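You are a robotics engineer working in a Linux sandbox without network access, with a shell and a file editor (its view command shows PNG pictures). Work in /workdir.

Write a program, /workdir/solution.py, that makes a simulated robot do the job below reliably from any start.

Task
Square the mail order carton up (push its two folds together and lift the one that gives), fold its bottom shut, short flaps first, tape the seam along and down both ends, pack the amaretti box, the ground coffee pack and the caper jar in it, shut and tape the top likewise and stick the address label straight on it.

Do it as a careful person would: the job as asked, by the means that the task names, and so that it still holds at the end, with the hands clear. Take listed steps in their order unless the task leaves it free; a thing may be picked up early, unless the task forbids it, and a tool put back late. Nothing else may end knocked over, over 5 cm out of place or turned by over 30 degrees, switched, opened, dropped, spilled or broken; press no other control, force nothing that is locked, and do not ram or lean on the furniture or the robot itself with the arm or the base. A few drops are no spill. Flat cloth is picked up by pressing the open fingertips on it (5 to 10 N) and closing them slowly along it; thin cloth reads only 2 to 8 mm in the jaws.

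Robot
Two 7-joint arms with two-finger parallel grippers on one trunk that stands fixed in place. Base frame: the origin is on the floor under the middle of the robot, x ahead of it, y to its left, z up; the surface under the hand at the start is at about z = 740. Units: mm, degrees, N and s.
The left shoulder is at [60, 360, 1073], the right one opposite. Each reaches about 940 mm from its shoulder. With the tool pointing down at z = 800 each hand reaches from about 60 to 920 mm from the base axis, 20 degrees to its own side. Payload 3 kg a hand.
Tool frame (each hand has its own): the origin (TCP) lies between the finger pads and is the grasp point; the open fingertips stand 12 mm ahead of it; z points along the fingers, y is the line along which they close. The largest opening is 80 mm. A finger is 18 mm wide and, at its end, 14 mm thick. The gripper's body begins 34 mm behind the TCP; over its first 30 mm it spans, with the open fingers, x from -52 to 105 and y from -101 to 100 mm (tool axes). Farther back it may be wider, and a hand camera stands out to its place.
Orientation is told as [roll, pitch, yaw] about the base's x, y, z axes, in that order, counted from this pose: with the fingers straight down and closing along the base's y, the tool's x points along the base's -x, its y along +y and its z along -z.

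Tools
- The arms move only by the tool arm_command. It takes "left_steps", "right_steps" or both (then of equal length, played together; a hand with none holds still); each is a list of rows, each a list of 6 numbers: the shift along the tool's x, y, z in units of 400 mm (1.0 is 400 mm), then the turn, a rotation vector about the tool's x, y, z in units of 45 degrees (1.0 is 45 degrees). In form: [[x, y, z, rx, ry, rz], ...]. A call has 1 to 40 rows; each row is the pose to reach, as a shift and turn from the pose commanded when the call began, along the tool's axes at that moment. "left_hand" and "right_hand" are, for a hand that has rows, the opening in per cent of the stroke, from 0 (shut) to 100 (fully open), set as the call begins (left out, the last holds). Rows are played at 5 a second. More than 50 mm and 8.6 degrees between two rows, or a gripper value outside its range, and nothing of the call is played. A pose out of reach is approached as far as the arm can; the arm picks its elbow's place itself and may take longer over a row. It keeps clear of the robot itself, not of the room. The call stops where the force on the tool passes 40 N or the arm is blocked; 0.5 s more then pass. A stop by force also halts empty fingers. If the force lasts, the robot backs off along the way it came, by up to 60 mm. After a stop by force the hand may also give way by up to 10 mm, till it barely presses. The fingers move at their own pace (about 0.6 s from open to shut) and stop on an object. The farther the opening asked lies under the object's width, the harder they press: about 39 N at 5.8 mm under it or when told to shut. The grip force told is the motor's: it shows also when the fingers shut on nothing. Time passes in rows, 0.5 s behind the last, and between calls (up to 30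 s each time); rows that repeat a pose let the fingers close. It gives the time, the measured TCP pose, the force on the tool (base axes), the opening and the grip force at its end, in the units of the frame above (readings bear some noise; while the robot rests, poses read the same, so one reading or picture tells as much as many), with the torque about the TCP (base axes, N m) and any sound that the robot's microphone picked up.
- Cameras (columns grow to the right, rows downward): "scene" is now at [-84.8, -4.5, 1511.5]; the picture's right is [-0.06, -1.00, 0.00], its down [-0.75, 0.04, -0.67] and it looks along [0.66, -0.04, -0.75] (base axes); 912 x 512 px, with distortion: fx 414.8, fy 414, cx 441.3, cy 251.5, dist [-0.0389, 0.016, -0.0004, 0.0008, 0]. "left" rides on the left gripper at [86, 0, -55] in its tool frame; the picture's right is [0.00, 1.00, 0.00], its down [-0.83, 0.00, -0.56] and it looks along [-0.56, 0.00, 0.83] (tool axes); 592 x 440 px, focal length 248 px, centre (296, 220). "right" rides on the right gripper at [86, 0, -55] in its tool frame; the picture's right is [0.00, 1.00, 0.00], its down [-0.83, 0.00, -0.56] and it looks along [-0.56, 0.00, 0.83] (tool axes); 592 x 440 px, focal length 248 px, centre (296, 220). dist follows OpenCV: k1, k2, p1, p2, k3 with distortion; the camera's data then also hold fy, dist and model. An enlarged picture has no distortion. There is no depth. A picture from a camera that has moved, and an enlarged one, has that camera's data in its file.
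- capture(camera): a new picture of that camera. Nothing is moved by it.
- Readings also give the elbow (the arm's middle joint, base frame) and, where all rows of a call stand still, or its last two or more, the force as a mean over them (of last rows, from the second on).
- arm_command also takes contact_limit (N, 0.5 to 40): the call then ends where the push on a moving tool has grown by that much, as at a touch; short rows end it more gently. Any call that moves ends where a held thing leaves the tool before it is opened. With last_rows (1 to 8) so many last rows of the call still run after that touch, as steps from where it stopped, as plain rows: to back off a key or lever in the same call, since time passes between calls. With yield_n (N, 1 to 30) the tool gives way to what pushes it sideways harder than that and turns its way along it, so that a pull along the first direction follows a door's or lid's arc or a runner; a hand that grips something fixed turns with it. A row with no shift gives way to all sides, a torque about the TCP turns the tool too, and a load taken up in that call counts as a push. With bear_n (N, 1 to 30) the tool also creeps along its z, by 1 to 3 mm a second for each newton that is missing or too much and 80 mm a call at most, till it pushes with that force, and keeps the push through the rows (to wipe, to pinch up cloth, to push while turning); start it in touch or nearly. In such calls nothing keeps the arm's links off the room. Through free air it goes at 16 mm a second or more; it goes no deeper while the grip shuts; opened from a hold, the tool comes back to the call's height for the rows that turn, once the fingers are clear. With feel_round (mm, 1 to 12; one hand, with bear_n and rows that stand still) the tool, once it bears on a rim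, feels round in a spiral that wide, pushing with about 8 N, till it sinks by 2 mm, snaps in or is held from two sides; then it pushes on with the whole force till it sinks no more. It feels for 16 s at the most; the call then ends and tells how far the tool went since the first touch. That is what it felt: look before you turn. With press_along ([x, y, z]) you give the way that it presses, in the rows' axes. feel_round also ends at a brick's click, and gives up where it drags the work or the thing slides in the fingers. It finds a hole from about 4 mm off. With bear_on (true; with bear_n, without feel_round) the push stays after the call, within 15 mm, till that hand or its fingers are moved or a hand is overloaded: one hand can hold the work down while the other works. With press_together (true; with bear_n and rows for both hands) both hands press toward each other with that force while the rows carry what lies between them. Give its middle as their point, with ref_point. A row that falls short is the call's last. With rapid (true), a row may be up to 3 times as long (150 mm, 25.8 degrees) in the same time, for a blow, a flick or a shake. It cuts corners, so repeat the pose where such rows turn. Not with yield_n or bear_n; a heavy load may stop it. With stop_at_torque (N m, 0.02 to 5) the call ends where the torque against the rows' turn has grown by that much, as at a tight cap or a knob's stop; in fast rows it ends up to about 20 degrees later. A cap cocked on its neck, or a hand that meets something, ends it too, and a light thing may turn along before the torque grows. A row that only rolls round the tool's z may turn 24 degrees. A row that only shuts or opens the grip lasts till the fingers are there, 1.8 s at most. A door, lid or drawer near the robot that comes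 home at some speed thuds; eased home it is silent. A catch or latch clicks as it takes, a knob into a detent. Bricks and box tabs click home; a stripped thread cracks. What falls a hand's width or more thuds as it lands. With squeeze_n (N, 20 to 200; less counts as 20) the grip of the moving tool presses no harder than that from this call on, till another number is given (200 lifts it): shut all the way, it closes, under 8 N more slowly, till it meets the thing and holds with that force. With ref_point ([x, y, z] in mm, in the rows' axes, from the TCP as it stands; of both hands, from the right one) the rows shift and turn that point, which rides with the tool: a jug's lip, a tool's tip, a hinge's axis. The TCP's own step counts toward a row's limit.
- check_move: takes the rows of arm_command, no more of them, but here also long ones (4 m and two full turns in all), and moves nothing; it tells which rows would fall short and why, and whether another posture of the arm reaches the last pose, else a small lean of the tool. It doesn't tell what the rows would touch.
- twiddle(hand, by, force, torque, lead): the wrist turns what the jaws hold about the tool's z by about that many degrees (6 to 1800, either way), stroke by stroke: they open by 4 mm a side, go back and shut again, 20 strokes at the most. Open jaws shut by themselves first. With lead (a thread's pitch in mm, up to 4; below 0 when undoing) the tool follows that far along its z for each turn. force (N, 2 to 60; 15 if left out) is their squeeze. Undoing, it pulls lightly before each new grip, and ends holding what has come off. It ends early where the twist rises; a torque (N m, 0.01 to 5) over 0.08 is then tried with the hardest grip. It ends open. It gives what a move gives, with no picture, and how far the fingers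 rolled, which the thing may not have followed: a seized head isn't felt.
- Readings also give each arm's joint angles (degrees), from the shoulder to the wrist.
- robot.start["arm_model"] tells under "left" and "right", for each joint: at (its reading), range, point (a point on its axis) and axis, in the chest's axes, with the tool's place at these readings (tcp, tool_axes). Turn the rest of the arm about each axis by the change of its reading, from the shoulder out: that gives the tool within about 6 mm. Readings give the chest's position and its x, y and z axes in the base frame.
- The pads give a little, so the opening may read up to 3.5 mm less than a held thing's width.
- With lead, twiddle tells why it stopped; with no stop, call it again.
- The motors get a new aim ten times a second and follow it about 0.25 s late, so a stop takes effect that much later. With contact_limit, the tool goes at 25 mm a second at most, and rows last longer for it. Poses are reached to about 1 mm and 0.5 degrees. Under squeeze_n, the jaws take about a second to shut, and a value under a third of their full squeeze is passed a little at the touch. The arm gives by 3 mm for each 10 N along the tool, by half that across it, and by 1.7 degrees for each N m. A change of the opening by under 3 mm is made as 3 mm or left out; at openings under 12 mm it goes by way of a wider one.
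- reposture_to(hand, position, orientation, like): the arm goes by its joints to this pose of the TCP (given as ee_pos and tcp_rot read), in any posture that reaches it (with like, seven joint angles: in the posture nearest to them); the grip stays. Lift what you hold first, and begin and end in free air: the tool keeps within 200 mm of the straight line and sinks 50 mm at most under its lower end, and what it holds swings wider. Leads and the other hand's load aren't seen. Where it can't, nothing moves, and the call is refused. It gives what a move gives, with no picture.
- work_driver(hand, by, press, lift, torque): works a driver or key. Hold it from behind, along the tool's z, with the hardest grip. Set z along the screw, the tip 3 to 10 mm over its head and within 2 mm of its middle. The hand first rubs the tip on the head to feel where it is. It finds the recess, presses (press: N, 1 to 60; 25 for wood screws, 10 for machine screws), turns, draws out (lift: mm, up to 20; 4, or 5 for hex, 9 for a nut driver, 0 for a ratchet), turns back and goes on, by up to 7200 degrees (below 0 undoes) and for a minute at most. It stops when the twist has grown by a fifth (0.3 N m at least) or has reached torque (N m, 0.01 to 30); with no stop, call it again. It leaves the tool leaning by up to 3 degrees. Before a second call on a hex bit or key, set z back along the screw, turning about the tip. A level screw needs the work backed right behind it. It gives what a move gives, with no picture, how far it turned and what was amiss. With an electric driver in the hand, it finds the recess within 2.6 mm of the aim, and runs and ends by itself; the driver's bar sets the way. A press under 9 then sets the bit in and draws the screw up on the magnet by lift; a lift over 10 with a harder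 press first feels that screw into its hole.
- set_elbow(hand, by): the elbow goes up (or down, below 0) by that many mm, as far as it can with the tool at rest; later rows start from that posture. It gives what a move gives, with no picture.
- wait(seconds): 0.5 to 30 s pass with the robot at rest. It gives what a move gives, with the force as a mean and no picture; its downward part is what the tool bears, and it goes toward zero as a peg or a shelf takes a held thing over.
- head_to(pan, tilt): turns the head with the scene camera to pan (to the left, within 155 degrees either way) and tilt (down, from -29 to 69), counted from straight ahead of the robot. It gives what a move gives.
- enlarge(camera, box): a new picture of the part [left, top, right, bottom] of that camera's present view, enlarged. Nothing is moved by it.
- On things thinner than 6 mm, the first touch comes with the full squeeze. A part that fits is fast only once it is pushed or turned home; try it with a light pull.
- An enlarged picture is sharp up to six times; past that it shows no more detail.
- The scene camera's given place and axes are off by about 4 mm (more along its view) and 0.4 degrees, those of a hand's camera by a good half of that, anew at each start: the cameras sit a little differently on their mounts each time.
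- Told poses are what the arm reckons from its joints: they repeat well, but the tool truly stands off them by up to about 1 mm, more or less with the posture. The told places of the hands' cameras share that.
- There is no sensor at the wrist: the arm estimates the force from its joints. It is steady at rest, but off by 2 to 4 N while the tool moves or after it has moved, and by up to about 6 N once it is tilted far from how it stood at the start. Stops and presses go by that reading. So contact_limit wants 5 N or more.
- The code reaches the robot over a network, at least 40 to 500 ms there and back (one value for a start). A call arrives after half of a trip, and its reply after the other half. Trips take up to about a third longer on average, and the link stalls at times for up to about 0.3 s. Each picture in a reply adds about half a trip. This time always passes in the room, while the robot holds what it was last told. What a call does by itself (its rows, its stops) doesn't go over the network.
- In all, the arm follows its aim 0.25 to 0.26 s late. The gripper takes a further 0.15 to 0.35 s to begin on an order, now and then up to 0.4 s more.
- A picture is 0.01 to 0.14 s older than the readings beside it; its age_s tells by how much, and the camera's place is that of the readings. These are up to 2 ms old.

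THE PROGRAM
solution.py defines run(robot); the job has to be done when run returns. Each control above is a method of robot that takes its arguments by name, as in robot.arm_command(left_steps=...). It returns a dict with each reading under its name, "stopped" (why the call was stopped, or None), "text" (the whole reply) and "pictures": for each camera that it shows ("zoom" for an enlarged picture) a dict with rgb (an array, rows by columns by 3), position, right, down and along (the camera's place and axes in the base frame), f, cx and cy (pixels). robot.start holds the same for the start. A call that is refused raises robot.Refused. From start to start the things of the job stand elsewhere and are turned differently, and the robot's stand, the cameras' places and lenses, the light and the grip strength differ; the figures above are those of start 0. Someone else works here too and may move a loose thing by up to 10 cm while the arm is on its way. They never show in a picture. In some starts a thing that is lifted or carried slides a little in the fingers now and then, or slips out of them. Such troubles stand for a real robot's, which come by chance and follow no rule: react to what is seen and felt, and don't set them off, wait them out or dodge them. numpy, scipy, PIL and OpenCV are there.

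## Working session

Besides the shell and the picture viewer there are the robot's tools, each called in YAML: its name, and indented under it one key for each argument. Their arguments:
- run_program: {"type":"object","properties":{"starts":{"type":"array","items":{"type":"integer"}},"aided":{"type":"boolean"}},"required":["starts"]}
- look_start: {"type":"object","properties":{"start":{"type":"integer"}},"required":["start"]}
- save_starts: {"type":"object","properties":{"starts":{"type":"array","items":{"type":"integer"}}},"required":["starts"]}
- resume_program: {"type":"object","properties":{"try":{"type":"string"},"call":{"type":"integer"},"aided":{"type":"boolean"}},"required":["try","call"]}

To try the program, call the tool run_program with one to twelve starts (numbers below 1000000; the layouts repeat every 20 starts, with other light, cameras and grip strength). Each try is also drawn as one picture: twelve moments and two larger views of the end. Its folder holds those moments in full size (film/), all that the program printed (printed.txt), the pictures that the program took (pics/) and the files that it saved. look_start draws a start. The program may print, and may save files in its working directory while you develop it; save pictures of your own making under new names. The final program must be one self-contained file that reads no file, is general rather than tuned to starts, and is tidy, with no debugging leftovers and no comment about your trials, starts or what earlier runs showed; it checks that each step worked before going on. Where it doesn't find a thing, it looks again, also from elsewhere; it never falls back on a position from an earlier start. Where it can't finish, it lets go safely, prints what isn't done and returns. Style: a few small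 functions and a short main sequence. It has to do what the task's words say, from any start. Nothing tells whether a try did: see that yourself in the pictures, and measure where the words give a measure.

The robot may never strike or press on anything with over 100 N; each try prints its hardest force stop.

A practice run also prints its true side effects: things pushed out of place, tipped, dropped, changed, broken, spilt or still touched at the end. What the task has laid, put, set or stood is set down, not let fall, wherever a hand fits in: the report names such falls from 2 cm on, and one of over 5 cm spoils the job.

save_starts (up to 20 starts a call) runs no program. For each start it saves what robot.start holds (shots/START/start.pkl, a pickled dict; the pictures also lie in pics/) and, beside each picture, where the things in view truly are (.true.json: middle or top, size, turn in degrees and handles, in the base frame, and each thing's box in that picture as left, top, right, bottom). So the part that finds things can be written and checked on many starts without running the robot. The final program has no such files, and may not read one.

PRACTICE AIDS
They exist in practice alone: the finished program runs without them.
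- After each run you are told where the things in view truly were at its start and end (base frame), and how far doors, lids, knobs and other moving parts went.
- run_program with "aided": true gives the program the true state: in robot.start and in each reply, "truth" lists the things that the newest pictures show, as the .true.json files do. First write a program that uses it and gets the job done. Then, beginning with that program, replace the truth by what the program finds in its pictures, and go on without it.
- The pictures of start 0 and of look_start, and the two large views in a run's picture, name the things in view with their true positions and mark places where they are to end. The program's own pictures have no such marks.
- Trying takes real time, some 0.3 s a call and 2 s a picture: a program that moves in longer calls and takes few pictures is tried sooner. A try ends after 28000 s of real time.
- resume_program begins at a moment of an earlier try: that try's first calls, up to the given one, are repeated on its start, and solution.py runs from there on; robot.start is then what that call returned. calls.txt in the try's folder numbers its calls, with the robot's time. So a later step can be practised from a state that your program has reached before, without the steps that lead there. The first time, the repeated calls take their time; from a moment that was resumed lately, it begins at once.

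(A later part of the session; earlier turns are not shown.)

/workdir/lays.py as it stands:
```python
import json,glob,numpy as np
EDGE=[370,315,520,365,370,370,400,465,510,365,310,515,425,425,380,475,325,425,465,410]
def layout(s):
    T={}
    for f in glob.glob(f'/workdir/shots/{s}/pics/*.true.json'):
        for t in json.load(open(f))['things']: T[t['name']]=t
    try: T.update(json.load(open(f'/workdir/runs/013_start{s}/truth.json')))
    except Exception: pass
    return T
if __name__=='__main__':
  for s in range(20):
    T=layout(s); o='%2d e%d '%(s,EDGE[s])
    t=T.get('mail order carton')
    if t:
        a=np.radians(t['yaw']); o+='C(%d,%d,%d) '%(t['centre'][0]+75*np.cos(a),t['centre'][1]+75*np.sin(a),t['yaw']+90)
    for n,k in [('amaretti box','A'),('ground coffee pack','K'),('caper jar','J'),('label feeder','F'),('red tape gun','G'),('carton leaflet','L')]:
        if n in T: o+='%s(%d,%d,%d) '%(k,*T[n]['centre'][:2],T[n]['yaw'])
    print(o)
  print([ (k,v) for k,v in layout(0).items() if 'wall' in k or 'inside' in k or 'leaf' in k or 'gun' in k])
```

```bash
cd /workdir && sed -n 290,540p src/e_steps.py; cat src/f_main.py; cat dev.py; cat mk.sh; cat lg.sh
```

```text
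def take_gun(robot, bench):
    def finder(picture):
        return find_gun(picture, within(bench.gun, 300))
    bench.gun = search(finder, "tape gun", robot, RIGHT, bench.gun.moved(-40), 280)
    grasp = propped(bench.gun.pose(*GUN_GRIP))
    robot.move(RIGHT, offset(grasp, 60 * Z), grip=52)
    require(not robot.move(RIGHT, grasp, step=5, contact_limit=12), "something is in the way of the tape gun")
    require(abs(robot.grip(0, RIGHT, squeeze_n=200) - 22) < 4, "the fingers missed the tape gun's handle")
    robot.picture(RIGHT)


def return_gun(robot, bench):
    grasp = propped(bench.gun.pose(*GUN_GRIP))
    robot.move(RIGHT, offset(grasp, 250 * Z), offset(grasp, 30 * Z))
    robot.move(RIGHT, grasp, step=4, contact_limit=10)
    robot.grip(52, RIGHT)
    robot.shift(RIGHT, 60 * Z, step=15)
    robot.rest(RIGHT)


def hold_long_flaps(robot, bench):
    """The left hand straddles the seam and wipes both long flaps down; the right one looks from the side."""
    box, rim = bench.carton, bench.rim
    robot.move(LEFT, box.pose(-70, 0, rim + 130), box.pose(-70, 0, rim + 85), grip=80)
    robot.move(LEFT, box.pose(-70, 0, rim + 56), step=6)
    for fold in range(50, 91, 10):
        out, up = WIDTH - 60 * sin(fold) + 2 * cos(fold), 60 * cos(fold) + 2 * sin(fold) + TIP - 3 * (fold == 90)
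        robot.move(LEFT, box.pose(-70, 0, rim + up), step=4, grip=2 * out)
    robot.move(RIGHT, box.pose(30, -170, rim + 190, yaw=90))
    picture = robot.picture(RIGHT)
    seen, _, match = picture.fit(picture.carton_mask(bench.upright), lambda: carton_shape(90, 90, 90, bench.upright), box)
    require(match > 0.75 and distance(seen.xy, box.xy) < 10, "the long flaps did not go down")


def run_tape(robot, box, rim):
    """Rolls tape up the far end, along the seam and down the near end, and cuts it."""
    felt = np.zeros(2)  # how much farther the carton and how much longer the gun turn out to be

    def gun(along, up, tilt, across=0):
        roller = box.pose(along + felt[0], across, rim + 2 + up, yaw=-90, roll=90, pitch=-tilt)
        return propped(offset(roller, tool=ROLLER + felt[1] * X))

    def roll(*waypoints, step=5):
        robot.move(RIGHT, *[gun(*point) for point in waypoints], step=step)

    def feel(which, point, reading, axis, enough):
        """Creeps up to the carton till the reading has grown by enough."""
        loads = []
        for felt[which] in np.arange(9, -9, -1.5):
            roll(point)
            loads.append(robot.read(RIGHT, reading) @ axis)
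            if loads[-1] - np.mean(loads[:2]) > enough:
                return
        raise Trouble("the roller does not meet the carton")

    robot.shift(RIGHT, 60 * Z, step=10)
    robot.shift(RIGHT, 200 * Z, step=25)
    roll((100, 90, 30, -250), (150, 10, 10, -150), (150, -20, 0, -60), (145, -45, 0), step=30)
    robot.picture(RIGHT)
    feel(0, (118, -45, 0), "ft_torque", -box.axes[:, 1], 0.7)
    roll((118, 0, 0), (118, 7, 3), (114, 14, 6), (103, 20, 10), step=4)
    feel(1, (103, 10, 10), "ft_force", Z, 8)
    roll((70, 10, 10))
    robot.shift(LEFT, 30 * Z, step=5)
    robot.shift(LEFT, box.axes @ (0, 170, 60), step=25, grip=80)
    roll((-80, 10, 15))
    robot.move(LEFT, from_side(box, LEFT, 30, 82, rim + 53, 40))
    robot.move(LEFT, from_side(box, LEFT, 30, 52, rim + 18, 40), step=10)
    robot.move(LEFT, from_side(box, LEFT, 30, 52, rim + 1, 40), step=2)
    roll((-110, 10, 12), (-116, 8, 12), (-120, 3, 12), (-120, -3, 12), (-118, -9, 15),
         (-118, -13, 25), (-117.5, -18, 35), (-117, -25, 44), (-117, -50, 44), step=4)
    roll((-117.5, -50, 36), (-120, -50, 30), (-122.5, -50, 24), step=4)
    robot.shift(RIGHT, box.axes @ (-20, 0, 0), step=4)
    robot.shift(RIGHT, (-10, -70, 20), step=10)
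    robot.shift(LEFT, (0, 20, 30), step=8)
    robot.shift(RIGHT, (0, -150, 60))
    robot.rest(LEFT)


def is_taped(robot, bench):
    """Looks at the strip from beyond each end."""
    sight_carton(robot, bench, short=90, long=90)
    box, rim = bench.carton, bench.rim
    for end, yaw in ((-1, 0), (1, 180)):
        robot.move(RIGHT, box.pose(end * 110, 0, rim + 150, yaw))
        picture = robot.picture(RIGHT)
        top = block(end * np.arange(10, 105, 5), (-8, 8), [rim + 4])
        wall = block([end * 115], (-8, 8), rim - np.arange(12, 32, 2))
        if min(picture.share("tape", box.world(points)) for points in (top, wall)) < 0.8:
            return False
    return True


def tape_seam(robot, bench):
    sight_carton(robot, bench, short=90, long=40)
    robot.rest(RIGHT)
    hold_long_flaps(robot, bench)
    take_gun(robot, bench)
    try:
        run_tape(robot, bench.carton, bench.rim)
    except Trouble:
        robot.shift(RIGHT, (0, -150, 120), step=20)
        raise
    finally:
        return_gun(robot, bench)
    require(is_taped(robot, bench), "the tape does not cover the seam and both ends")


def tape_bottom(robot, bench):
    tape_seam(robot, bench)


def tape_top(robot, bench):
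    tape_seam(robot, bench)


# ---------------------------------------------------------------- turning over and packing

def quarter_turn(robot, box, grasp, heights, axes):
    """Squeezes the carton between the hands at grasp (along, up, from its middle) and tips it away from the robot."""
    def squeeze(hand, angle, clear, lift):
        tipped = box.axes @ turn(Y, angle)
        middle = box.world((0, 0, heights[0] * cos(angle) + heights[1] * sin(angle) + lift))
        return middle + tipped @ (grasp[0], SIDE[hand] * (91.8 + clear), grasp[1]), tipped @ axes[hand]

    robot.both(squeeze, (0, 40, 30), grip=40)
    robot.both(squeeze, (0, 8, 0), step=20)
    robot.both(squeeze, (0, -4, 0), (0, -4, 12), step=3)
    robot.both(squeeze, *[(angle, -4, 12) for angle in range(5, 91, 5)], step=20)
    require((robot.read(LEFT, "ft_force") - robot.read(RIGHT, "ft_force"))[1] > 10, "the carton slipped from between the hands")
    robot.both(squeeze, (90, -4, 1), (90, 10, 1), step=3)
    robot.both(squeeze, (90, 40, 30), step=25)


def turn_over(robot, bench):
    sight_carton(robot, bench, short=90, long=90)
    box, origin = bench.carton, Place(0, 0)
    robot.both(lambda hand: from_side(box, hand, -68, 170, 290, 40), ())
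    quarter_turn(robot, box, (-68, 75), (94.7, 114), {hand: from_side(origin, hand, 0, 0, 0, 82)[1] for hand in SIDE})
    axes = {hand: turn(Y, -90) @ from_side(origin, hand, 0, 0, 0, 78)[1] @ turn(Z, 180) for hand in SIDE}
    quarter_turn(robot, box, (-15.5, 68), (114, 94.7), axes)
    robot.both(lambda hand: (box.world((30, SIDE[hand] * 170, 230)), robot.aim[hand][1]), ())
    robot.both(lambda hand: box.pose(0, SIDE[hand] * 230, 300), ())
    robot.rest(LEFT)
    bench.upright = True


PACKING = {  # where each goes (along, across, the hand's yaw), the TCP's height there, and where it is lowered
    "amaretti box": ((-57, 15, -180), 77, -40),
    "ground coffee pack": ((60, 15, 0), 77, 52),
    "caper jar": ((3, -41, -90), 69, 3),
}


def pack_good(robot, bench, name):
    (along, across, yaw), low, entry = PACKING[name]
    sight_carton(robot, bench, long=-52)
    robot.rest(RIGHT)
    box = bench.carton
    grasp, _ = pick_good(robot, bench, name, boxed=True)
    robot.move(LEFT, grasp.pose(0, 0, CARRY), box.pose(entry, across + 150, CARRY, yaw), box.pose(entry, across, CARRY, yaw))
    robot.move(LEFT, box.pose(entry, across, 165, yaw), step=20)
    robot.move(LEFT, box.pose(entry, across, 110, yaw), box.pose(along, across, 95, yaw), box.pose(along, across, low, yaw), step=6)
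    let_go_of_good(robot)
    robot.move(LEFT, box.pose(along, across, 210, yaw))
    middle = box.world(block(along + np.arange(-40, 41, 4), across + np.arange(-20, 21, 4), [GOODS[name][1][2] + 7]))
    require(robot.picture(LEFT).share(GOODS[name][0], middle) > 0.15, f"the {name} is not in the carton")
    robot.rest(LEFT)
    del bench.goods[name]


def pack_goods(robot, bench):
    for name in list(bench.goods):
        attempt(pack_good, robot, bench, name)


# ---------------------------------------------------------------- the label

def clear_the_feeder(robot, bench):
    """Pushes the carton to the right as far as the hand needs to get at the label."""
    box = bench.carton
    for shift in range(0, 200, 10):
        points = box.moved(0, -shift).world(patch((-114, 114), (-78, 78)))
        if min(gap(points, bench.label, (-235, -57), (-50, 50)), gap(points, bench.label, (-150, -57), (-115, 0))) > 10:
            break
    if shift:
        robot.move(LEFT, from_side(box, LEFT, 0, 110, 200, 25), grip=80)
        robot.move(LEFT, from_side(box, LEFT, 0, 100, 90, 25), step=20)
        robot.move(LEFT, from_side(box, LEFT, 0, 87 - shift, 90, 25), from_side(box, LEFT, 0, 105 - shift, 95, 25), step=8)
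        robot.rest(LEFT)
        bench.carton = box.moved(0, -shift)


def peel_label(robot, bench):
    def finder(picture):
        return find_label(picture, within(bench.label, 200))
    bench.label = search(finder, "label", robot, LEFT, Place(bench.label.x - 40, bench.label.y), 280)
    robot.rest(LEFT)

    def pinch(along, up):
        return bench.label.pose(along, 0, up, yaw=90, pitch=-55)

    robot.move(RIGHT, bench.carton.pose(-60, -60, 320, yaw=90), pinch(-125, 260), pinch(-115, 150), grip=30)
    robot.move(RIGHT, pinch(-85, 95), step=15)
    robot.move(RIGHT, pinch(-55, 77), step=4)
    robot.move(RIGHT, pinch(-52, 85), step=3, grip=16)
    robot.move(RIGHT, pinch(-47, 93), step=3)
    robot.grip(0, RIGHT, squeeze_n=20)
    robot.move(RIGHT, pinch(-65, 100), pinch(-85, 125), pinch(-85, 160), step=5)
    robot.move(RIGHT, pinch(-85, 250), step=15)


def stick_label(robot, bench):
    """Lays the label lengthwise on the right half of the top, from its far end, and presses it on."""
    sight_carton(robot, bench, short=90, long=90)
    robot.rest(RIGHT)
    clear_the_feeder(robot, bench)
    sight_carton(robot, bench, short=90, long=90)
    robot.rest(RIGHT)
    box, top = bench.carton, WALL + 2
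    peel_label(robot, bench)

    def held(along, up):
        return box.pose(along - 6, -36, top + up, yaw=90, pitch=-40)

    def press(along):
        robot.move(LEFT, from_side(box, LEFT, along, -31, top + 25, 35), step=20)
        robot.move(LEFT, from_side(box, LEFT, along, -31, top + 2, 35), step=3)

    robot.move(RIGHT, held(0, 135), step=25)
    robot.move(RIGHT, held(0, 100), held(-5, 88), held(-15, 75), held(-25, 58), held(-33, 42), held(-39, 28), step=4)
    robot.move(LEFT, from_side(box, LEFT, 45, 180, 260, 35), from_side(box, LEFT, 45, 60, 190, 35), grip=0)
    press(40)
    robot.grip(16, RIGHT)
    robot.move(RIGHT, held(-55, 26), step=3)
    robot.move(RIGHT, held(-85, 50), step=8)
    robot.move(RIGHT, held(-85, 110), box.pose(-60, -150, 320, yaw=90), step=25)
    robot.rest(RIGHT)
    for along in (0, -40):
        robot.shift(LEFT, 25 * Z, step=8)
        press(along)
    robot.shift(LEFT, 25 * Z, step=8)
    robot.rest(LEFT)
    sight_carton(robot, bench, short=90, long=90)
    label = find_label(robot.picture(RIGHT), within(bench.carton, 90), top + 2)
    robot.rest(RIGHT)
    require(label is not None and abs(wrap(label.yaw - bench.carton.yaw, 180)) < 8, "the label is not straight on the carton")


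# ---------------------------------------------------------------- the job

STEPS = (make_room, open_carton, stand_carton_up, square_carton, turn_carton_to_spot, fold_short_bottom_flaps,
         fold_long_bottom_flaps, tape_bottom, turn_over, splay_top, pack_goods, fold_top, tape_top, stick_label)


def attempt(step, robot, *arguments):
    """Does a step; after a trouble, the hands let go and it begins again with a new look."""
    for tries_left in (2, 1, 0):
        try:
            return step(robot, *arguments)
        except (Trouble, robot.controls.Refused) as trouble:
            print(f"{step.__name__}: {trouble}")
            robot.let_go()
            require(tries_left, trouble)


def run(controls):
    robot, to_do = Robot(controls), list(STEPS)
    try:
        bench = attempt(survey, robot)
        while to_do:
            attempt(to_do[0], robot, bench)
            to_do.pop(0)
    except (Trouble, controls.Refused):
        print("Not done:", ", ".join(step.__name__.replace("_", " ") for step in to_do))


# ================================================================ development overlay
import json as _json, pickle as _pickle, time as _time, traceback as _tb
np.set_printoptions(precision=1, suppress=True, linewidth=200)
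_log = open('log.txt', 'w')
def _p(*a): print(*a, file=_log, flush=True)
class _Spy:
    def __init__(s, c):
        s.c = c; s.start = c.start; s.n = 0; s.T = {}; s.pics = {}; s.Refused = c.Refused; s.note(c.start); s.n = CALL0; s.last = c.start
    def note(s, r):
        s.n += 1
        if r.get('pictures'):
            s.now = {t['name'].replace('mail order carton ', ''): t for t in r.get('truth') or []}
            s.T.update(s.now); s.pics[s.n] = s.now
        return r
    def __getattr__(s, name):
        def call(**kw):
            r = s.note(getattr(s.c, name)(**kw))
            if name in ('arm_command', 'wait'):
                s.last = r
                hs = [h for h in SIDE if h + '_steps' in kw] or list(SIDE)
                fr = [f for f in _tb.extract_stack()[:-1] if f.name not in ('play', 'move', 'shift', 'both', 'grip', 'force', 'roll', 'push', '_play', 'press')][-1]
                _p('[%d] %s:%d t=%.0f' % (s.n, fr.name, fr.lineno, r['clock']), ' | '.join('%s p%s r%s F%s T%s o%.1f g%d e%d' % (h[0], np.array(r[h + '_ee_pos']), np.array(r[h + '_tcp_rot']).round().astype(int), np.array(r[h + '_ft_force']), (100 * np.array(r[h + '_ft_torque'])).round().astype(int), r[h + '_opening'], r[h + '_finger_force'], r[h + '_elbow'][2]) for h in hs), r['text'].split('clock:')[0].strip()[:200])
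            elif name in ('capture', 'enlarge'):
                _p('[%d] picture %s' % (s.n, kw['camera']), s.carton(s.now), s.gun(s.now))
                d = dict(list(r['pictures'].values())[-1] if name == 'enlarge' else r['pictures'][kw['camera']]); f = 'p%03d_%s' % (s.n, kw['camera'])
                cv2.imwrite(f + '.png', d.pop('rgb')[:, :, 2::-1]); _json.dump(d, open(f + '.json', 'w'), default=lambda v: np.asarray(v).tolist())
            return r
        return call
    def gun(s, T):
        t = T.get('red tape gun')
        return 'gun%s y%d t%d h%s' % (t['centre'], t['yaw'], t['tilt'], t['handles'][0]) if t and t['centre'][2] > 775 else ''
    def carton(s, T):
        o = ['%s=%d' % (''.join(w[0] for w in n.split()), t['now']) for n, t in sorted(T.items()) if 'now' in t]
        if 'left wall' in T and 'right wall' in T:
            a, b = (np.array(T[k]['centre']) for k in ('left wall', 'right wall')); d = a - b
            o.append('C%s yaw %.1f' % ((a + b) / 2, wrap(np.degrees(np.arctan2(d[1], d[0])), 180, 45)))
        elif 'inside' in T: o.append('I%s %s' % (T['inside']['top'], T['inside']['yaw']))
        return ' '.join(o)
_fit = Picture.fit
_search = search
def search(finder, what, robot, hand, near, up):
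    found = _search(finder, what, robot, hand, near, up)
    t = robot.controls.now.get({'label': 'address label', 'tape gun': 'red tape gun', 'flat carton': 'mail order carton'}.get(what, what))
    p = found[0] if isinstance(found, tuple) else found
    e = ''
    if t:
        q = Place(*t['centre'][:2], t['yaw']).moved(75 * (what == 'flat carton')); e = 'err %.1f %.1f %.1f' % (p.x - q.x, p.y - q.y, wrap(p.yaw - q.yaw, 90))
    _p('   saw %s (%.1f %.1f %.1f)' % (what, p.x, p.y, p.yaw), found[1] if isinstance(found, tuple) else '', e, 'match %.2f' % Picture.last_match)
    return found
def _fit2(s, *a, **k):
    r = _fit(s, *a, **k); Picture.last_match = r[2]; Picture.last = r[0]; return r
Picture.fit = _fit2
def run(controls):
    spy = _Spy(controls); robot = Robot(spy); t0 = _time.time(); names = [s.__name__ for s in STEPS]; name = 'survey'
    try:
        if FROM:
            d = _pickle.load(open('/workdir/runs/%s/after_%s.pkl' % (FROM[0], FROM[1]), 'rb'))
            P = lambda v: Place(*v) if isinstance(v, tuple) else {k: P(x) for k, x in v.items()} if isinstance(v, dict) else v
            robot.camera_error = d.pop('camera_error', robot.camera_error)
            bench = Bench(**{k: P(v) for k, v in d.items()})
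        else: bench = attempt(survey, robot); _p('camera error', robot.camera_error[RIGHT], 'front', bench.front, 'spot', choose_spot(bench))
        for step in STEPS[names.index(FROM[1]) + 1 if FROM else 0:]:
            name = step.__name__; _p('==', name)
            DO(step, robot, bench)
            U = lambda v: (v.x, v.y, v.yaw) if isinstance(v, Place) else {k: U(x) for k, x in v.items()} if isinstance(v, dict) else v
            _pickle.dump({'camera_error': robot.camera_error, **{k: U(v) for k, v in vars(bench).items()}}, open('after_%s.pkl' % name, 'wb'))
            _p('-- done', name, 'at call', spy.n)
            if name == UNTIL: break
        print('reached', name, 'call', spy.n)
    except Exception as e:
        _p(_tb.format_exc()); print('FAILED in', name, 'call', spy.n, repr(e)[:200])
        try: robot.picture('scene')
        except Exception: pass
    _json.dump(spy.pics, open('truth.json', 'w'))
    print('clock', spy.last['clock'], 'real %.0f s' % (_time.time() - t0))
def DO(step, robot, bench): attempt(step, robot, bench) if RETRY else step(robot, bench)
RETRY = True
_let_go = Robot.let_go
def _lg(s):
    _p('!! TROUBLE', _tb.format_exc().strip().split('\n')[-1][:200]); s.picture('scene'); _let_go(s)
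Robot.let_go = _lg
_share = Picture.share
def _sh(s, c, p):
    v = _share(s, c, p); _p('   share %s %.2f' % (c, v)); return v
Picture.share = _sh
_hold = hold_long_flaps
def hold_long_flaps(robot, bench):
    try: _hold(robot, bench)
    finally: _p('   held at (%.1f %.1f %.1f) match %.2f' % (Picture.last.x, Picture.last.y, Picture.last.yaw, Picture.last_match))
#!/bin/bash
# mk.sh [until] [from_run after_step]: builds solution.py with the dev overlay
cd /workdir; cat src/[a-f]_*.py > main.py; cat main.py dev.py > solution.py
echo "UNTIL='${1:-}'" >> solution.py
if [ -n "$2" ]; then C=$(grep -- "-- done $3 at" runs/$2/log.txt | awk '{print $NF}'); echo "FROM=('$2','$3'); CALL0=$C" >> solution.py; echo "resume $2 call $C"; else echo "FROM=None; CALL0=0" >> solution.py; fi
[ -f extra.py ] && cat extra.py >> solution.py
python3 -m py_compile solution.py
#!/bin/bash
# lg.sh run [from_step] [to_step]: compact log
sed -n "/^== ${2:-}/,/^-- done ${3:-zzz}/p" /workdir/runs/$1*/log.txt | grep -v " rest:\| search:" | sed 's/  */ /g; s/\[ /[/g; s/ \]/]/g; s/\. / /g; s/\.\]/]/g; s/ t=[0-9]*//; s/the commanded pose.*//' | cut -c1-230
```

```bash
cd /workdir; ./lg.sh 057_start0 tape_bottom | head -70
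```

```text
== tape_bottom
[130] picture right bbf=42 btf=0 bw=92 fbf=42 ftf=1 lbf=99 lw=87 rbf=99 rw=87 C[543.5 -179.5 871] yaw 9.5 
 saw carton (542.5 -178.8 9.4) [87.3 97.8 44.7] match 0.97
[132] hold_long_flaps:979 l p[473.1 -190.8 1013.2] r[0 0 9] F[1.2 0 0.6] T[-38 2 -3] o80.1 g0 e1269 
[133] hold_long_flaps:980 l p[473.3 -191 983.5] r[0 0 9] F[0.8 -0.5 0.2] T[-26 -3 -1] o80.1 g0 e1259 
[134] hold_long_flaps:983 l p[473.2 -191.2 979.8] r[0 0 9] F[0.4 1.5 4.3] T[-37 -5 14] o58.0 g4 e1261 
[135] hold_long_flaps:983 l p[472.8 -191.1 972.5] r[0 0 9] F[1.7 -0.2 4.1] T[-10 6 -2] o50.8 g0 e1258 
[136] hold_long_flaps:983 l p[473 -190.7 964] r[0 0 9] F[1.1 0.1 5.3] T[-21 -7 13] o41.8 g0 e1256 
[137] hold_long_flaps:983 l p[473.6 -191.2 955.4] r[0 0 10] F[-0.2 1.3 7.6] T[-43 -4 -8] o35.5 g0 e1252 
[138] hold_long_flaps:983 l p[473.8 -191.4 942.7] r[0 0 10] F[1.9 -0.6 8.7] T[-18 -3 -11] o32.0 g0 e1248 
[139] hold_long_flaps:984 r p[599.4 -341.2 1116.8] r[0 0 99] F[0.6 0.5 -0.2] T[10 0 6] o80.1 g0 e1392 
[140] picture right bbf=88 btf=1 bw=92 fbf=89 ftf=1 lbf=94 ltf=-1 lw=87 rbf=94 I[547.0, -179.0, 921.0] -171.0 
 held at (541.5 -178.8 9.4) match 0.92
[142] picture right bbf=89 btf=1 bw=92 fbf=89 ftf=1 lbf=94 ltf=-1 lw=87 rbf=94 rtf=1 I[547.0, -179.0, 921.0] -171.0 
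 saw tape gun (629.1 -575.1 21.4) match 0.39
[143] take_gun:961 r p[598.6 -603.5 829.7] r[0 -18 22] F[0.4 -1.2 0.7] T[31 -6 8] o52.0 g0 e1318 
[144] take_gun:962 r p[599.1 -603.5 769.4] r[0 -18 22] F[0.6 -2.5 0.4] T[36 4 21] o52.0 g0 e1281 
[145] take_gun:963 r p[598.6 -603.6 769.8] r[0 -18 22] F[0.8 -0.7 1] T[17 -3 31] o21.9 g38 e1283 
[146] picture right bbf=89 btf=1 bw=92 fbf=89 ftf=1 lbf=94 ltf=-1 lw=87 rbf=94 I[547.0, -179.0, 921.0] -171.0 
[147] run_tape:1011 r p[598.6 -603.6 829.2] r[0 -18 22] F[-0.5 -1.4 -5.1] T[7 5 0] o21.9 g39 e1318 
[148] run_tape:1012 r p[598 -603.8 1029.2] r[0 -18 22] F[1.4 -1.3 -4.4] T[1 14 6] o21.9 g39 e1381 
[149] run_tape:1013 r p[718.8 -148.4 1065.5] r[2 72 -79] F[-3.2 1 -3.8] T[14 -15 -27] o21.9 g39 e1293 
[150] picture right bbf=89 btf=1 bw=92 fbf=89 ftf=1 lbf=94 lw=87 rbf=94 rtf=1 I[547.0, -179.0, 921.0] -171.0 gun[736.0, -145.0, 1024.0] y-1 t90 h[718.0, -148.0, 1118.0]
[151] feel:1005 r p[701 -151.5 1064.8] r[1 72 -79] F[-0.9 0.7 -4.5] T[6 -12 -12] o21.9 g38 e1305 
[152] feel:1005 r p[699.7 -152.3 1065.4] r[1 72 -80] F[-1.9 1.7 -4.5] T[13 -13 -14] o21.9 g39 e1307 
[153] feel:1005 r p[698.4 -151.7 1065.5] r[2 72 -78] F[-0.6 1.3 -5] T[12 -28 -18] o21.9 g39 e1307 
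[154] feel:1005 r p[697.2 -152.4 1065.7] r[3 72 -77] F[0.7 1.1 -4.6] T[22 -40 -27] o21.9 g38 e1309 
[155] feel:1005 r p[695.8 -152.5 1065.2] r[4 72 -77] F[2.7 1.8 -5.9] T[55 -94 -31] o21.9 g38 e1311 
[156] run_tape:1016 r p[648.1 -160.2 1133] r[31 69 -52] F[-2.1 3 -4.5] T[6 2 -20] o21.9 g38 e1358 
[157] feel:1005 r p[646.9 -161 1132.2] r[31 69 -52] F[-3 1.4 -5.9] T[24 8 -34] o21.9 g38 e1359 
[158] feel:1005 r p[646.8 -160.7 1130.2] r[30 69 -52] F[-1.9 1.4 -4.1] T[5 3 -19] o21.9 g39 e1358 
[159] feel:1005 r p[647.3 -160.5 1129.3] r[30 69 -52] F[-0.9 1.6 -4.9] T[22 5 -7] o21.9 g38 e1358 
[160] feel:1005 r p[647.5 -160.2 1128.2] r[31 69 -52] F[-0.9 1.5 -4.6] T[14 -9 -5] o21.9 g39 e1358 
[161] feel:1005 r p[647.2 -160.2 1126.9] r[31 69 -51] F[-0.5 0.4 -2.2] T[28 9 2] o21.9 g38 e1358 
[162] feel:1005 r p[648.1 -160.3 1126.5] r[30 70 -52] F[-1.6 0.8 1.2] T[19 8 -5] o21.9 g39 e1357 
[163] feel:1005 r p[647.9 -160.3 1126.2] r[31 69 -51] F[-1.5 0.9 4.9] T[18 11 -2] o21.9 g38 e1357 
[164] run_tape:1018 r p[615.9 -165.6 1126.5] r[32 69 -50] F[-0.3 2 6.2] T[18 -16 -15] o21.9 g38 e1371 
[165] run_tape:1019 l p[472.8 -190.7 968.8] r[0 0 10] F[0.6 0 -0.3] T[-28 -10 -7] o32.6 g0 e1255 
[166] run_tape:1020 l p[445.3 -23.1 1028.2] r[0 0 10] F[2.5 -0.7 -0.3] T[-12 37 -2] o79.7 g0 e1355 
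[167] run_tape:1021 r p[453.5 -193.9 1125.3] r[43 66 -40] F[-0.3 2.3 8.6] T[7 -52 -13] o21.9 g39 e1399 
[168] run_tape:1022 l p[557.2 -85.5 989.8] r[0 -40 -80] F[3.3 0.6 0] T[-38 12 -29] o79.7 g0 e1339 
[169] run_tape:1023 l p[561.6 -115.6 954.2] r[0 -40 -80] F[2.2 0.3 -0.5] T[-17 4 -27] o79.7 g0 e1312 
[170] run_tape:1024 l p[562.1 -115.4 943.1] r[0 -40 -80] F[-0.4 0.3 11.8] T[-40 -6 -24] o79.4 g0 e1308 
[171] run_tape:1025 r p[425.4 -198.8 1123.8] r[38 67 -44] F[-1 1.6 -4.2] T[11 -7 -15] o21.9 g39 e1395 
[172] tape_seam:1057 r p[424.2 -349.9 1245.5] r[39 67 -44] F[-2.7 1.7 -5.3] T[7 9 -34] o21.9 g39 e1397 
[173] return_gun:969 r p[599 -604.3 800.8] r[0 -18 22] F[-0.1 -1 -5.3] T[7 8 7] o21.9 g39 e1302 
[174] return_gun:970 r p[599.5 -604.9 770.7] r[0 -18 21] F[2 -1.8 -4.6] T[6 25 12] o21.9 g39 e1283 
[175] return_gun:971 r p[599.8 -604.5 771.7] r[0 -18 21] F[-0.2 -2 1] T[34 -9 13] o52.0 g0 e1282 
[176] return_gun:972 r p[599.5 -605.1 830.9] r[0 -18 21] F[0.2 -2.2 -0.8] T[29 -9 6] o52.0 g0 e1318 
!! TROUBLE <run_path>.Trouble: the arm was stopped: stopped in row 13 (right hand): the force on the tool passed its limit at 47 N (the readings are from after the stop); 
[178] picture scene bbf=90 btf=1 bw=92 fbf=90 ftf=0 lbf=90 ltf=-1 lw=87 rbf=90 rw=87 C[544 -180.5 871] yaw 9.5 
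[179] let_go:449 l p[563.3 -115.7 943.4] r[0 -40 -80] F[2.4 -0.7 3.4] T[-35 18 -20] o79.7 g0 e1308 
[180] let_go:450 l p[557.4 -87.5 991.8] r[0 -40 -80] F[2.3 0.1 -0.1] T[-35 17 -28] o79.7 g0 e1338 
[181] let_go:449 r p[449.8 -560.7 1099.5] r[0 0 0] F[-0.4 -1.1 -0.5] T[41 -10 7] o63.9 g0 e1398 
[182] let_go:450 r p[450.2 -560.4 1159.9] r[0 0 0] F[-0.7 -0.6 0.7] T[30 -21 3] o63.9 g0 e1397 
[186] picture right bbf=90 btf=1 bw=92 fbf=90 ftf=0 lbf=90 lw=87 rbf=90 rtf=1 rw=87 C[544 -180.5 871] yaw 9.5 
 saw carton (542.5 -179.5 9.6) [86.9 86.4 86.3] match 0.98
[188] hold_long_flaps:979 l p[473.5 -191.8 1011.4] r[0 0 9] F[1.2 -0.7 0.2] T[-15 -6 0] o79.7 g0 e1299 
[189] hold_long_flaps:980 l p[472.9 -191.4 982] r[0 0 9] F[1.3 0.8 -0.1] T[-15 5 10] o79.7 g0 e1291 
[190] hold_long_flaps:983 l p[472.7 -191.6 978.3] r[0 0 9] F[0.7 0.5 0.3] T[-26 -1 2] o63.8 g0 e1290 
[191] hold_long_flaps:983 l p[472.9 -191.7 970.1] r[0 0 9] F[0.6 0.2 -0.3] T[-9 14 -6] o50.7 g0 e1288 
[192] hold_long_flaps:983 l p[473 -191.7 960.9] r[0 0 9] F[0.4 0.3 0.2] T[-30 -6 -15] o41.7 g0 e1285 
[193] hold_long_flaps:983 l p[473 -191.6 950.7] r[0 0 9] F[1.5 0.4 0] T[-36 3 -3] o35.7 g0 e1281 
[194] hold_long_flaps:983 l p[473.2 -191.9 940.6] r[0 0 9] F[1.3 1.2 5.9] T[-29 1 5] o32.6 g0 e1277 
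[195] hold_long_flaps:984 r p[599.7 -343.4 1116.5] r[0 0 100] F[-0.5 0.5 -1.8] T[9 -14 -2] o63.9 g0 e1393 
[196] picture right bbf=90 btf=2 bw=92 fbf=90 ftf=0 lbf=90 lw=87 rbf=90 rtf=1 rw=87 C[544 -180.5 871] yaw 9.5 
 held at (542.5 -178.5 9.6) match 0.88
[198] picture right bbf=90 btf=2 bw=92 fbf=90 ftf=0 lbf=90 lw=87 rbf=90 rtf=1 rw=87 C[544 -180.5 871] yaw 9.5 
 saw tape gun (627.4 -575.3 21.6) match 0.40
[199] take_gun:961 r p[595.7 -604.8 828.2] r[0 -18 21] F[0.3 -0.9 -0.3] T[18 1 -1] o52.0 g0 e1318 
```

```bash
cd /workdir && ./lg.sh 057_start3 tape_bottom | sed -n 20,62p; python3 lays.py 2>/dev/null | head -30
```

```text
[156] run_tape:1011 r p[729.8 -630.6 828.3] r[0 -18 -4] F[1.2 -1.4 -4.4] T[15 27 -7] o22.1 g26 e1247 
[157] run_tape:1012 r p[729.8 -630.5 1028.7] r[0 -18 -4] F[0.5 -2.4 -4.9] T[22 23 1] o22.1 g25 e1322 
[158] run_tape:1013 r p[716.3 -141.7 1065.3] r[1 72 -78] F[-3.8 -6.4 -5.1] T[33 -14 -34] o22.1 g26 e1291 
[159] picture right bbf=89 btf=1 bw=92 fbf=89 ftf=0 lbf=94 lw=87 rbf=95 rtf=0 I[541.0, -178.0, 921.0] -169.0 gun[733.0, -139.0, 1025.0] y23 t90 h[716.0, -142.0, 1118.0]
[160] feel:1005 r p[697.9 -145.5 1065.4] r[0 72 -79] F[-4.3 -4.4 -4.7] T[30 -19 -34] o22.1 g25 e1305 
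[161] feel:1005 r p[696.8 -145.5 1066] r[0 72 -79] F[-4.2 -4.4 -4.5] T[35 -15 -36] o22.1 g25 e1305 
[162] feel:1005 r p[695.2 -145.9 1065.6] r[0 72 -79] F[-4 -4.5 -4.2] T[32 -14 -36] o22.1 g25 e1307 
[163] feel:1005 r p[693.5 -145.6 1064.9] r[1 72 -79] F[-4.8 -4.6 -4.5] T[35 -24 -49] o22.1 g26 e1308 
[164] feel:1005 r p[692.8 -146 1065.3] r[2 72 -78] F[-3.6 -4.2 -5] T[34 -42 -54] o22.1 g25 e1309 
[165] feel:1005 r p[691.3 -146.5 1065.7] r[3 72 -76] F[-3 -4.5 -4.4] T[41 -60 -57] o22.1 g25 e1310 
[166] feel:1005 r p[690.6 -146.9 1065.3] r[3 72 -76] F[-1 -3.8 -4.9] T[40 -84 -56] o22.1 g26 e1312 
[167] feel:1005 r p[689.2 -147.3 1066] r[4 72 -76] F[-0.8 -4 -5.1] T[43 -91 -57] o22.1 g26 e1312 
[168] run_tape:1016 r p[641.8 -155.9 1133.3] r[29 70 -51] F[-3.3 -5.7 -3.9] T[31 -10 -41] o22.1 g25 e1358 
[169] feel:1005 r p[640.3 -156.5 1132] r[30 70 -51] F[-3.7 -6 -4] T[31 -6 -41] o22.1 g25 e1358 
[170] feel:1005 r p[640.1 -155.9 1131.1] r[30 70 -51] F[-3.8 -5.9 -3.8] T[26 -8 -39] o22.1 g26 e1358 
[171] feel:1005 r p[641 -156.1 1129.3] r[30 70 -51] F[-3.6 -5.8 -3.8] T[16 -16 -38] o22.1 g25 e1358 
[172] feel:1005 r p[640.9 -155.8 1127.6] r[30 70 -51] F[-3.8 -5.7 -4.1] T[17 -13 -37] o22.1 g26 e1358 
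[173] feel:1005 r p[641.1 -155.7 1126.8] r[30 70 -51] F[-3.9 -5.5 -3.1] T[14 -17 -40] o22.1 g26 e1358 
[174] feel:1005 r p[641.3 -155.6 1126.1] r[30 70 -51] F[-3.8 -5.5 -0.7] T[16 -17 -33] o22.1 g26 e1357 
[175] feel:1005 r p[641.9 -155.7 1125.8] r[29 70 -51] F[-4.5 -5.7 3.8] T[14 -7 -42] o22.1 g26 e1357 
[176] feel:1005 r p[641.6 -155.7 1125.8] r[30 70 -51] F[-4.7 -5.8 7.2] T[14 -6 -44] o22.1 g26 e1357 
[177] run_tape:1018 r p[610.4 -161.9 1125.7] r[31 69 -49] F[-2.2 -3.7 5.5] T[42 -32 -30] o22.1 g25 e1371 
[178] run_tape:1019 l p[470.9 -189.9 967.8] r[0 0 11] F[0.5 0.2 1.2] T[1 27 5] o32.1 g0 e1266 
[179] run_tape:1020 l p[439.5 -22.7 1027.6] r[0 0 11] F[-0.1 -0.6 1.5] T[-2 8 6] o80.0 g0 e1372 
[180] run_tape:1021 r p[447.5 -193.9 1125] r[43 66 -39] F[-2.9 -5 7.6] T[22 -39 -34] o22.1 g25 e1399 
[181] run_tape:1022 l p[553 -83.4 989.9] r[0 -40 -79] F[1.3 0.1 0.5] T[12 29 -8] o80.0 g0 e1344 
[182] run_tape:1023 l p[558.6 -112.8 954.8] r[0 -40 -79] F[1.2 -0.9 0.8] T[15 36 11] o80.0 g0 e1315 
[183] run_tape:1024 l p[558.2 -112.6 943.4] r[0 -40 -79] F[0.7 -0.5 12.5] T[8 49 -2] o79.8 g0 e1311 
[184] run_tape:1025 r p[330.1 -215.9 1062] r[70 46 -15] F[-5 -7.3 -4.1] T[25 42 -25] o22.7 g26 e1372 
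[185] run_tape:1025 r p[324.7 -216.9 1031.7] r[72 44 -15] F[-5.2 -6.4 -4.9] T[14 24 -26] o22.3 g26 e1380 
[186] run_tape:1027 r p[375.4 -207.2 1060] r[54 62 -28] F[-12.9 -7.2 7.3] T[-4 75 -36] o22.9 g26 e1393 
[187] run_tape:1028 r p[357.5 -210.5 1057.2] r[55 60 -28] F[-2.7 -5.9 -5.1] T[35 9 -29] o22.3 g26 e1388 
[188] run_tape:1029 r p[347.7 -280.9 1076.7] r[55 60 -28] F[-5 -5.5 -4.3] T[33 9 -51] o22.3 g26 e1385 
[189] run_tape:1030 l p[558.3 -92.5 967.4] r[0 -40 -79] F[1.2 -0.2 -0.1] T[5 46 1] o80.0 g0 e1327 
[190] run_tape:1031 r p[347.6 -430.6 1136.9] r[55 60 -28] F[-3.6 -6.1 -2.8] T[8 6 -26] o22.1 g25 e1394 
[192] return_gun:969 r p[729.8 -630.8 799] r[0 -18 -4] F[1.3 -2.8 -4.5] T[21 31 -13] o22.1 g25 e1228 
[193] return_gun:970 r p[730 -631.1 769.4] r[0 -18 -4] F[2.3 -3 -6.1] T[32 32 17] o22.1 g26 e1208 
[194] return_gun:971 r p[730 -630.9 768.4] r[0 -18 -4] F[3.4 -2.4 -2.4] T[34 11 13] o52.1 g0 e1208 
[195] return_gun:972 r p[729.9 -631.1 827.9] r[0 -18 -4] F[2.1 -2.3 0.2] T[28 6 1] o52.1 g0 e1243 
[198] picture right bbf=90 btf=0 bw=92 fbf=90 ftf=1 lbf=90 lw=87 rbf=90 rw=87 C[540.5 -176 871] yaw 11.9 
 saw carton (541.8 -173.8 12.1) [87.2 88.7 87.5] match 0.98
[199] is_taped:1040 r p[434.1 -196.4 1077] r[0 0 12] F[1.7 -1.5 -1.2] T[32 15 11] o52.1 g0 e1394 
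[200] picture right bbf=90 btf=0 bw=92 fbf=90 ftf=1 lbf=90 lw=87 rbf=90 rtf=0 rw=87 C[540.5 -176 871] yaw 11.9 
 0 e370 A(455,7,80) K(563,95,-106) J(456,168,99) F(751,40,-100) G(632,-575,22) L(959,-234,-96) 
 1 e315 C(551,-433,23) A(505,84,-91) K(533,-123,-57) J(715,-117,78) F(622,48,-104) G(566,-731,34) L(888,-296,-93) 
 2 e520 C(672,-243,-19) A(608,103,94) K(705,99,-86) J(637,291,78) F(829,165,-92) G(905,-477,2) 
 3 e365 C(560,-202,23) A(442,70,-83) K(538,68,-64) J(614,214,-123) F(708,90,-79) G(771,-620,-4) L(954,-248,-88) 
 4 e370 C(610,-268,19) A(522,114,-90) K(555,-15,18) J(601,180,131) F(699,19,-112) G(611,-570,28) L(962,-206,-94) 
 5 e370 C(562,-160,-30) A(514,325,129) K(455,86,-166) J(554,96,-23) F(718,197,-103) G(624,-469,4) L(873,-121,-83) 
 6 e400 C(596,-286,-17) A(522,37,-124) K(553,217,-10) J(698,210,-43) F(781,36,-96) G(756,-617,2) L(876,-297,-87) 
 7 e465 C(624,-275,-15) A(533,12,-36) K(675,82,-115) J(771,145,-119) F(816,-17,-81) G(740,-589,6) L(1017,-226,-88) 
 8 e510 C(663,-272,5) A(659,48,-64) K(708,192,-97) J(599,250,-39) F(855,110,-104) G(752,-619,11) 
 9 e365 C(560,-210,0) A(468,77,88) K(444,243,-133) J(576,191,104) F(691,150,-90) G(634,-566,10) L(939,-210,-90) 
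10 e310 C(498,-106,6) A(415,194,180) K(561,309,-104) J(517,158,-14) F(694,154,-57) L(815,-175,-82) 
11 e515 C(732,-413,-26) A(632,7,84) K(734,-74,-1) J(759,24,147) F(922,-58,-88) 
12 e425 C(715,-290,-9) A(489,8,-25) K(653,-42,-174) J(524,216,-8) F(816,7,-113) G(615,-594,17) 
13 e425 C(726,-211,-5) A(487,154,-95) K(496,27,-168) J(575,182,153) F(776,84,-107) G(608,-618,9) 
14 e380 C(612,-246,8) A(418,40,-80) K(526,114,87) J(555,215,151) F(664,88,-90) L(903,-138,-101) 
15 e475 C(635,-303,-11) A(532,176,-118) K(687,156,-42) J(663,-14,-112) F(813,14,-83) 
16 e325 C(535,-258,-4) A(386,125,-93) K(515,138,112) J(569,9,91) F(665,135,-110) G(565,-654,14) 
17 e425 C(589,-297,19) A(486,65,100) K(514,263,57) J(637,212,-33) F(625,51,-120) G(628,-569,32) 
18 e465 C(610,-284,-2) A(526,67,131) K(649,-14,-108) J(718,186,-45) F(813,-2,-65) G(696,-632,0) 
19 e410 C(554,-284,-13) A(503,119,-88) K(558,-7,-70) J(537,237,99) F(758,-13,-110) 
[('mail order carton inside', {'name': 'mail order carton inside', 'top': [608.0, -127.0, 818.0], 'size': [208.0, 138.0], 'yaw': -147.0}), ('mail order carton back wall', {'name': 'mail order carton back wall', 'centre': [510.0, -251.0, 751.0], 'moves': 'turns', 'axis': [-0.55, 0.83, 0.0], 'pivot': [418.0, -312.0, 749.0], 'now': 178.0, 'shut_open': [90.0, 0.0]}), ('mail order carton right wall', {'name': 'mail order carton right wall', 'centre': [480.0, -271.0, 744.0], 'moves': 'turns', 'axis': [-0.55, 0.83, 0.0], 'pivot': [543.0, -229.0, 743.0], 'now': 2.0, 'shut_open': [90.0, 0.0]}), ('mail order carton left wall', {'name': 'mail order carton left wall', 'centre': [664.0, -149.0, 748.0], 'moves': 'turns', 'axis': [-0.55, 0.83, 0.0], 'pivot': [602.0, -191.0, 749.0], 'now': 2.0, 'shut_open': [90.0, 0.0], 'box': [0, 88, 114, 214]}), ('red tape gun', {'name':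 'red tape gun', 'centre': [632.0, -575.0, 769.0], 'size': [307.0, 125.0, 58.0], 'yaw': 22.0, 'tilt': 0, 'foot_top_z': [740.0, 798.0], 'handles': [[551.0, -625.0, 769.0]]}), ('inside', {'name': 'mail order carton inside', 'top': [608.0, -127.0, 818.0], 'size': [208.0, 138.0], 'yaw': -147.0}), ('back wall', {'name': 'mail order carton back wall', 'centre': [510.0, -251.0, 751.0], 'moves': 'turns', 'axis': [-0.55, 0.83, 0.0], 'pivot': [418.0, -312.0, 749.0], 'now': 178.0, 'shut_open': [90.0, 0.0]}), ('right wall', {'name': 'mail order carton right wall', 'centre': [480.0, -271.0, 744.0], 'moves': 'turns', 'axis': [-0.55, 0.83, 0.0], 'pivot': [543.0, -229.0, 743.0], 'now': 2.0, 'shut_open': [90.0, 0.0]}), ('left wall', {'name': 'mail order carton left wall', 'centre': [664.0, -149.0, 748.0], 'moves': 'turns', 'axis': [-0.55, 0.83, 0.0], 'pivot': [602.0, -191.0, 749.0], 'now': 2.0, 'shut_open': [90.0, 0.0]}), ('carton leaflet', {'name': 'carton leaflet', 'centre': [959.0, -234.0, 873.0], 'size': [420.0, 193.0, 265.0], 'yaw': -96.0, 'tilt': 0, 'foot_top_z': [740.0, 1005.0]})]
```

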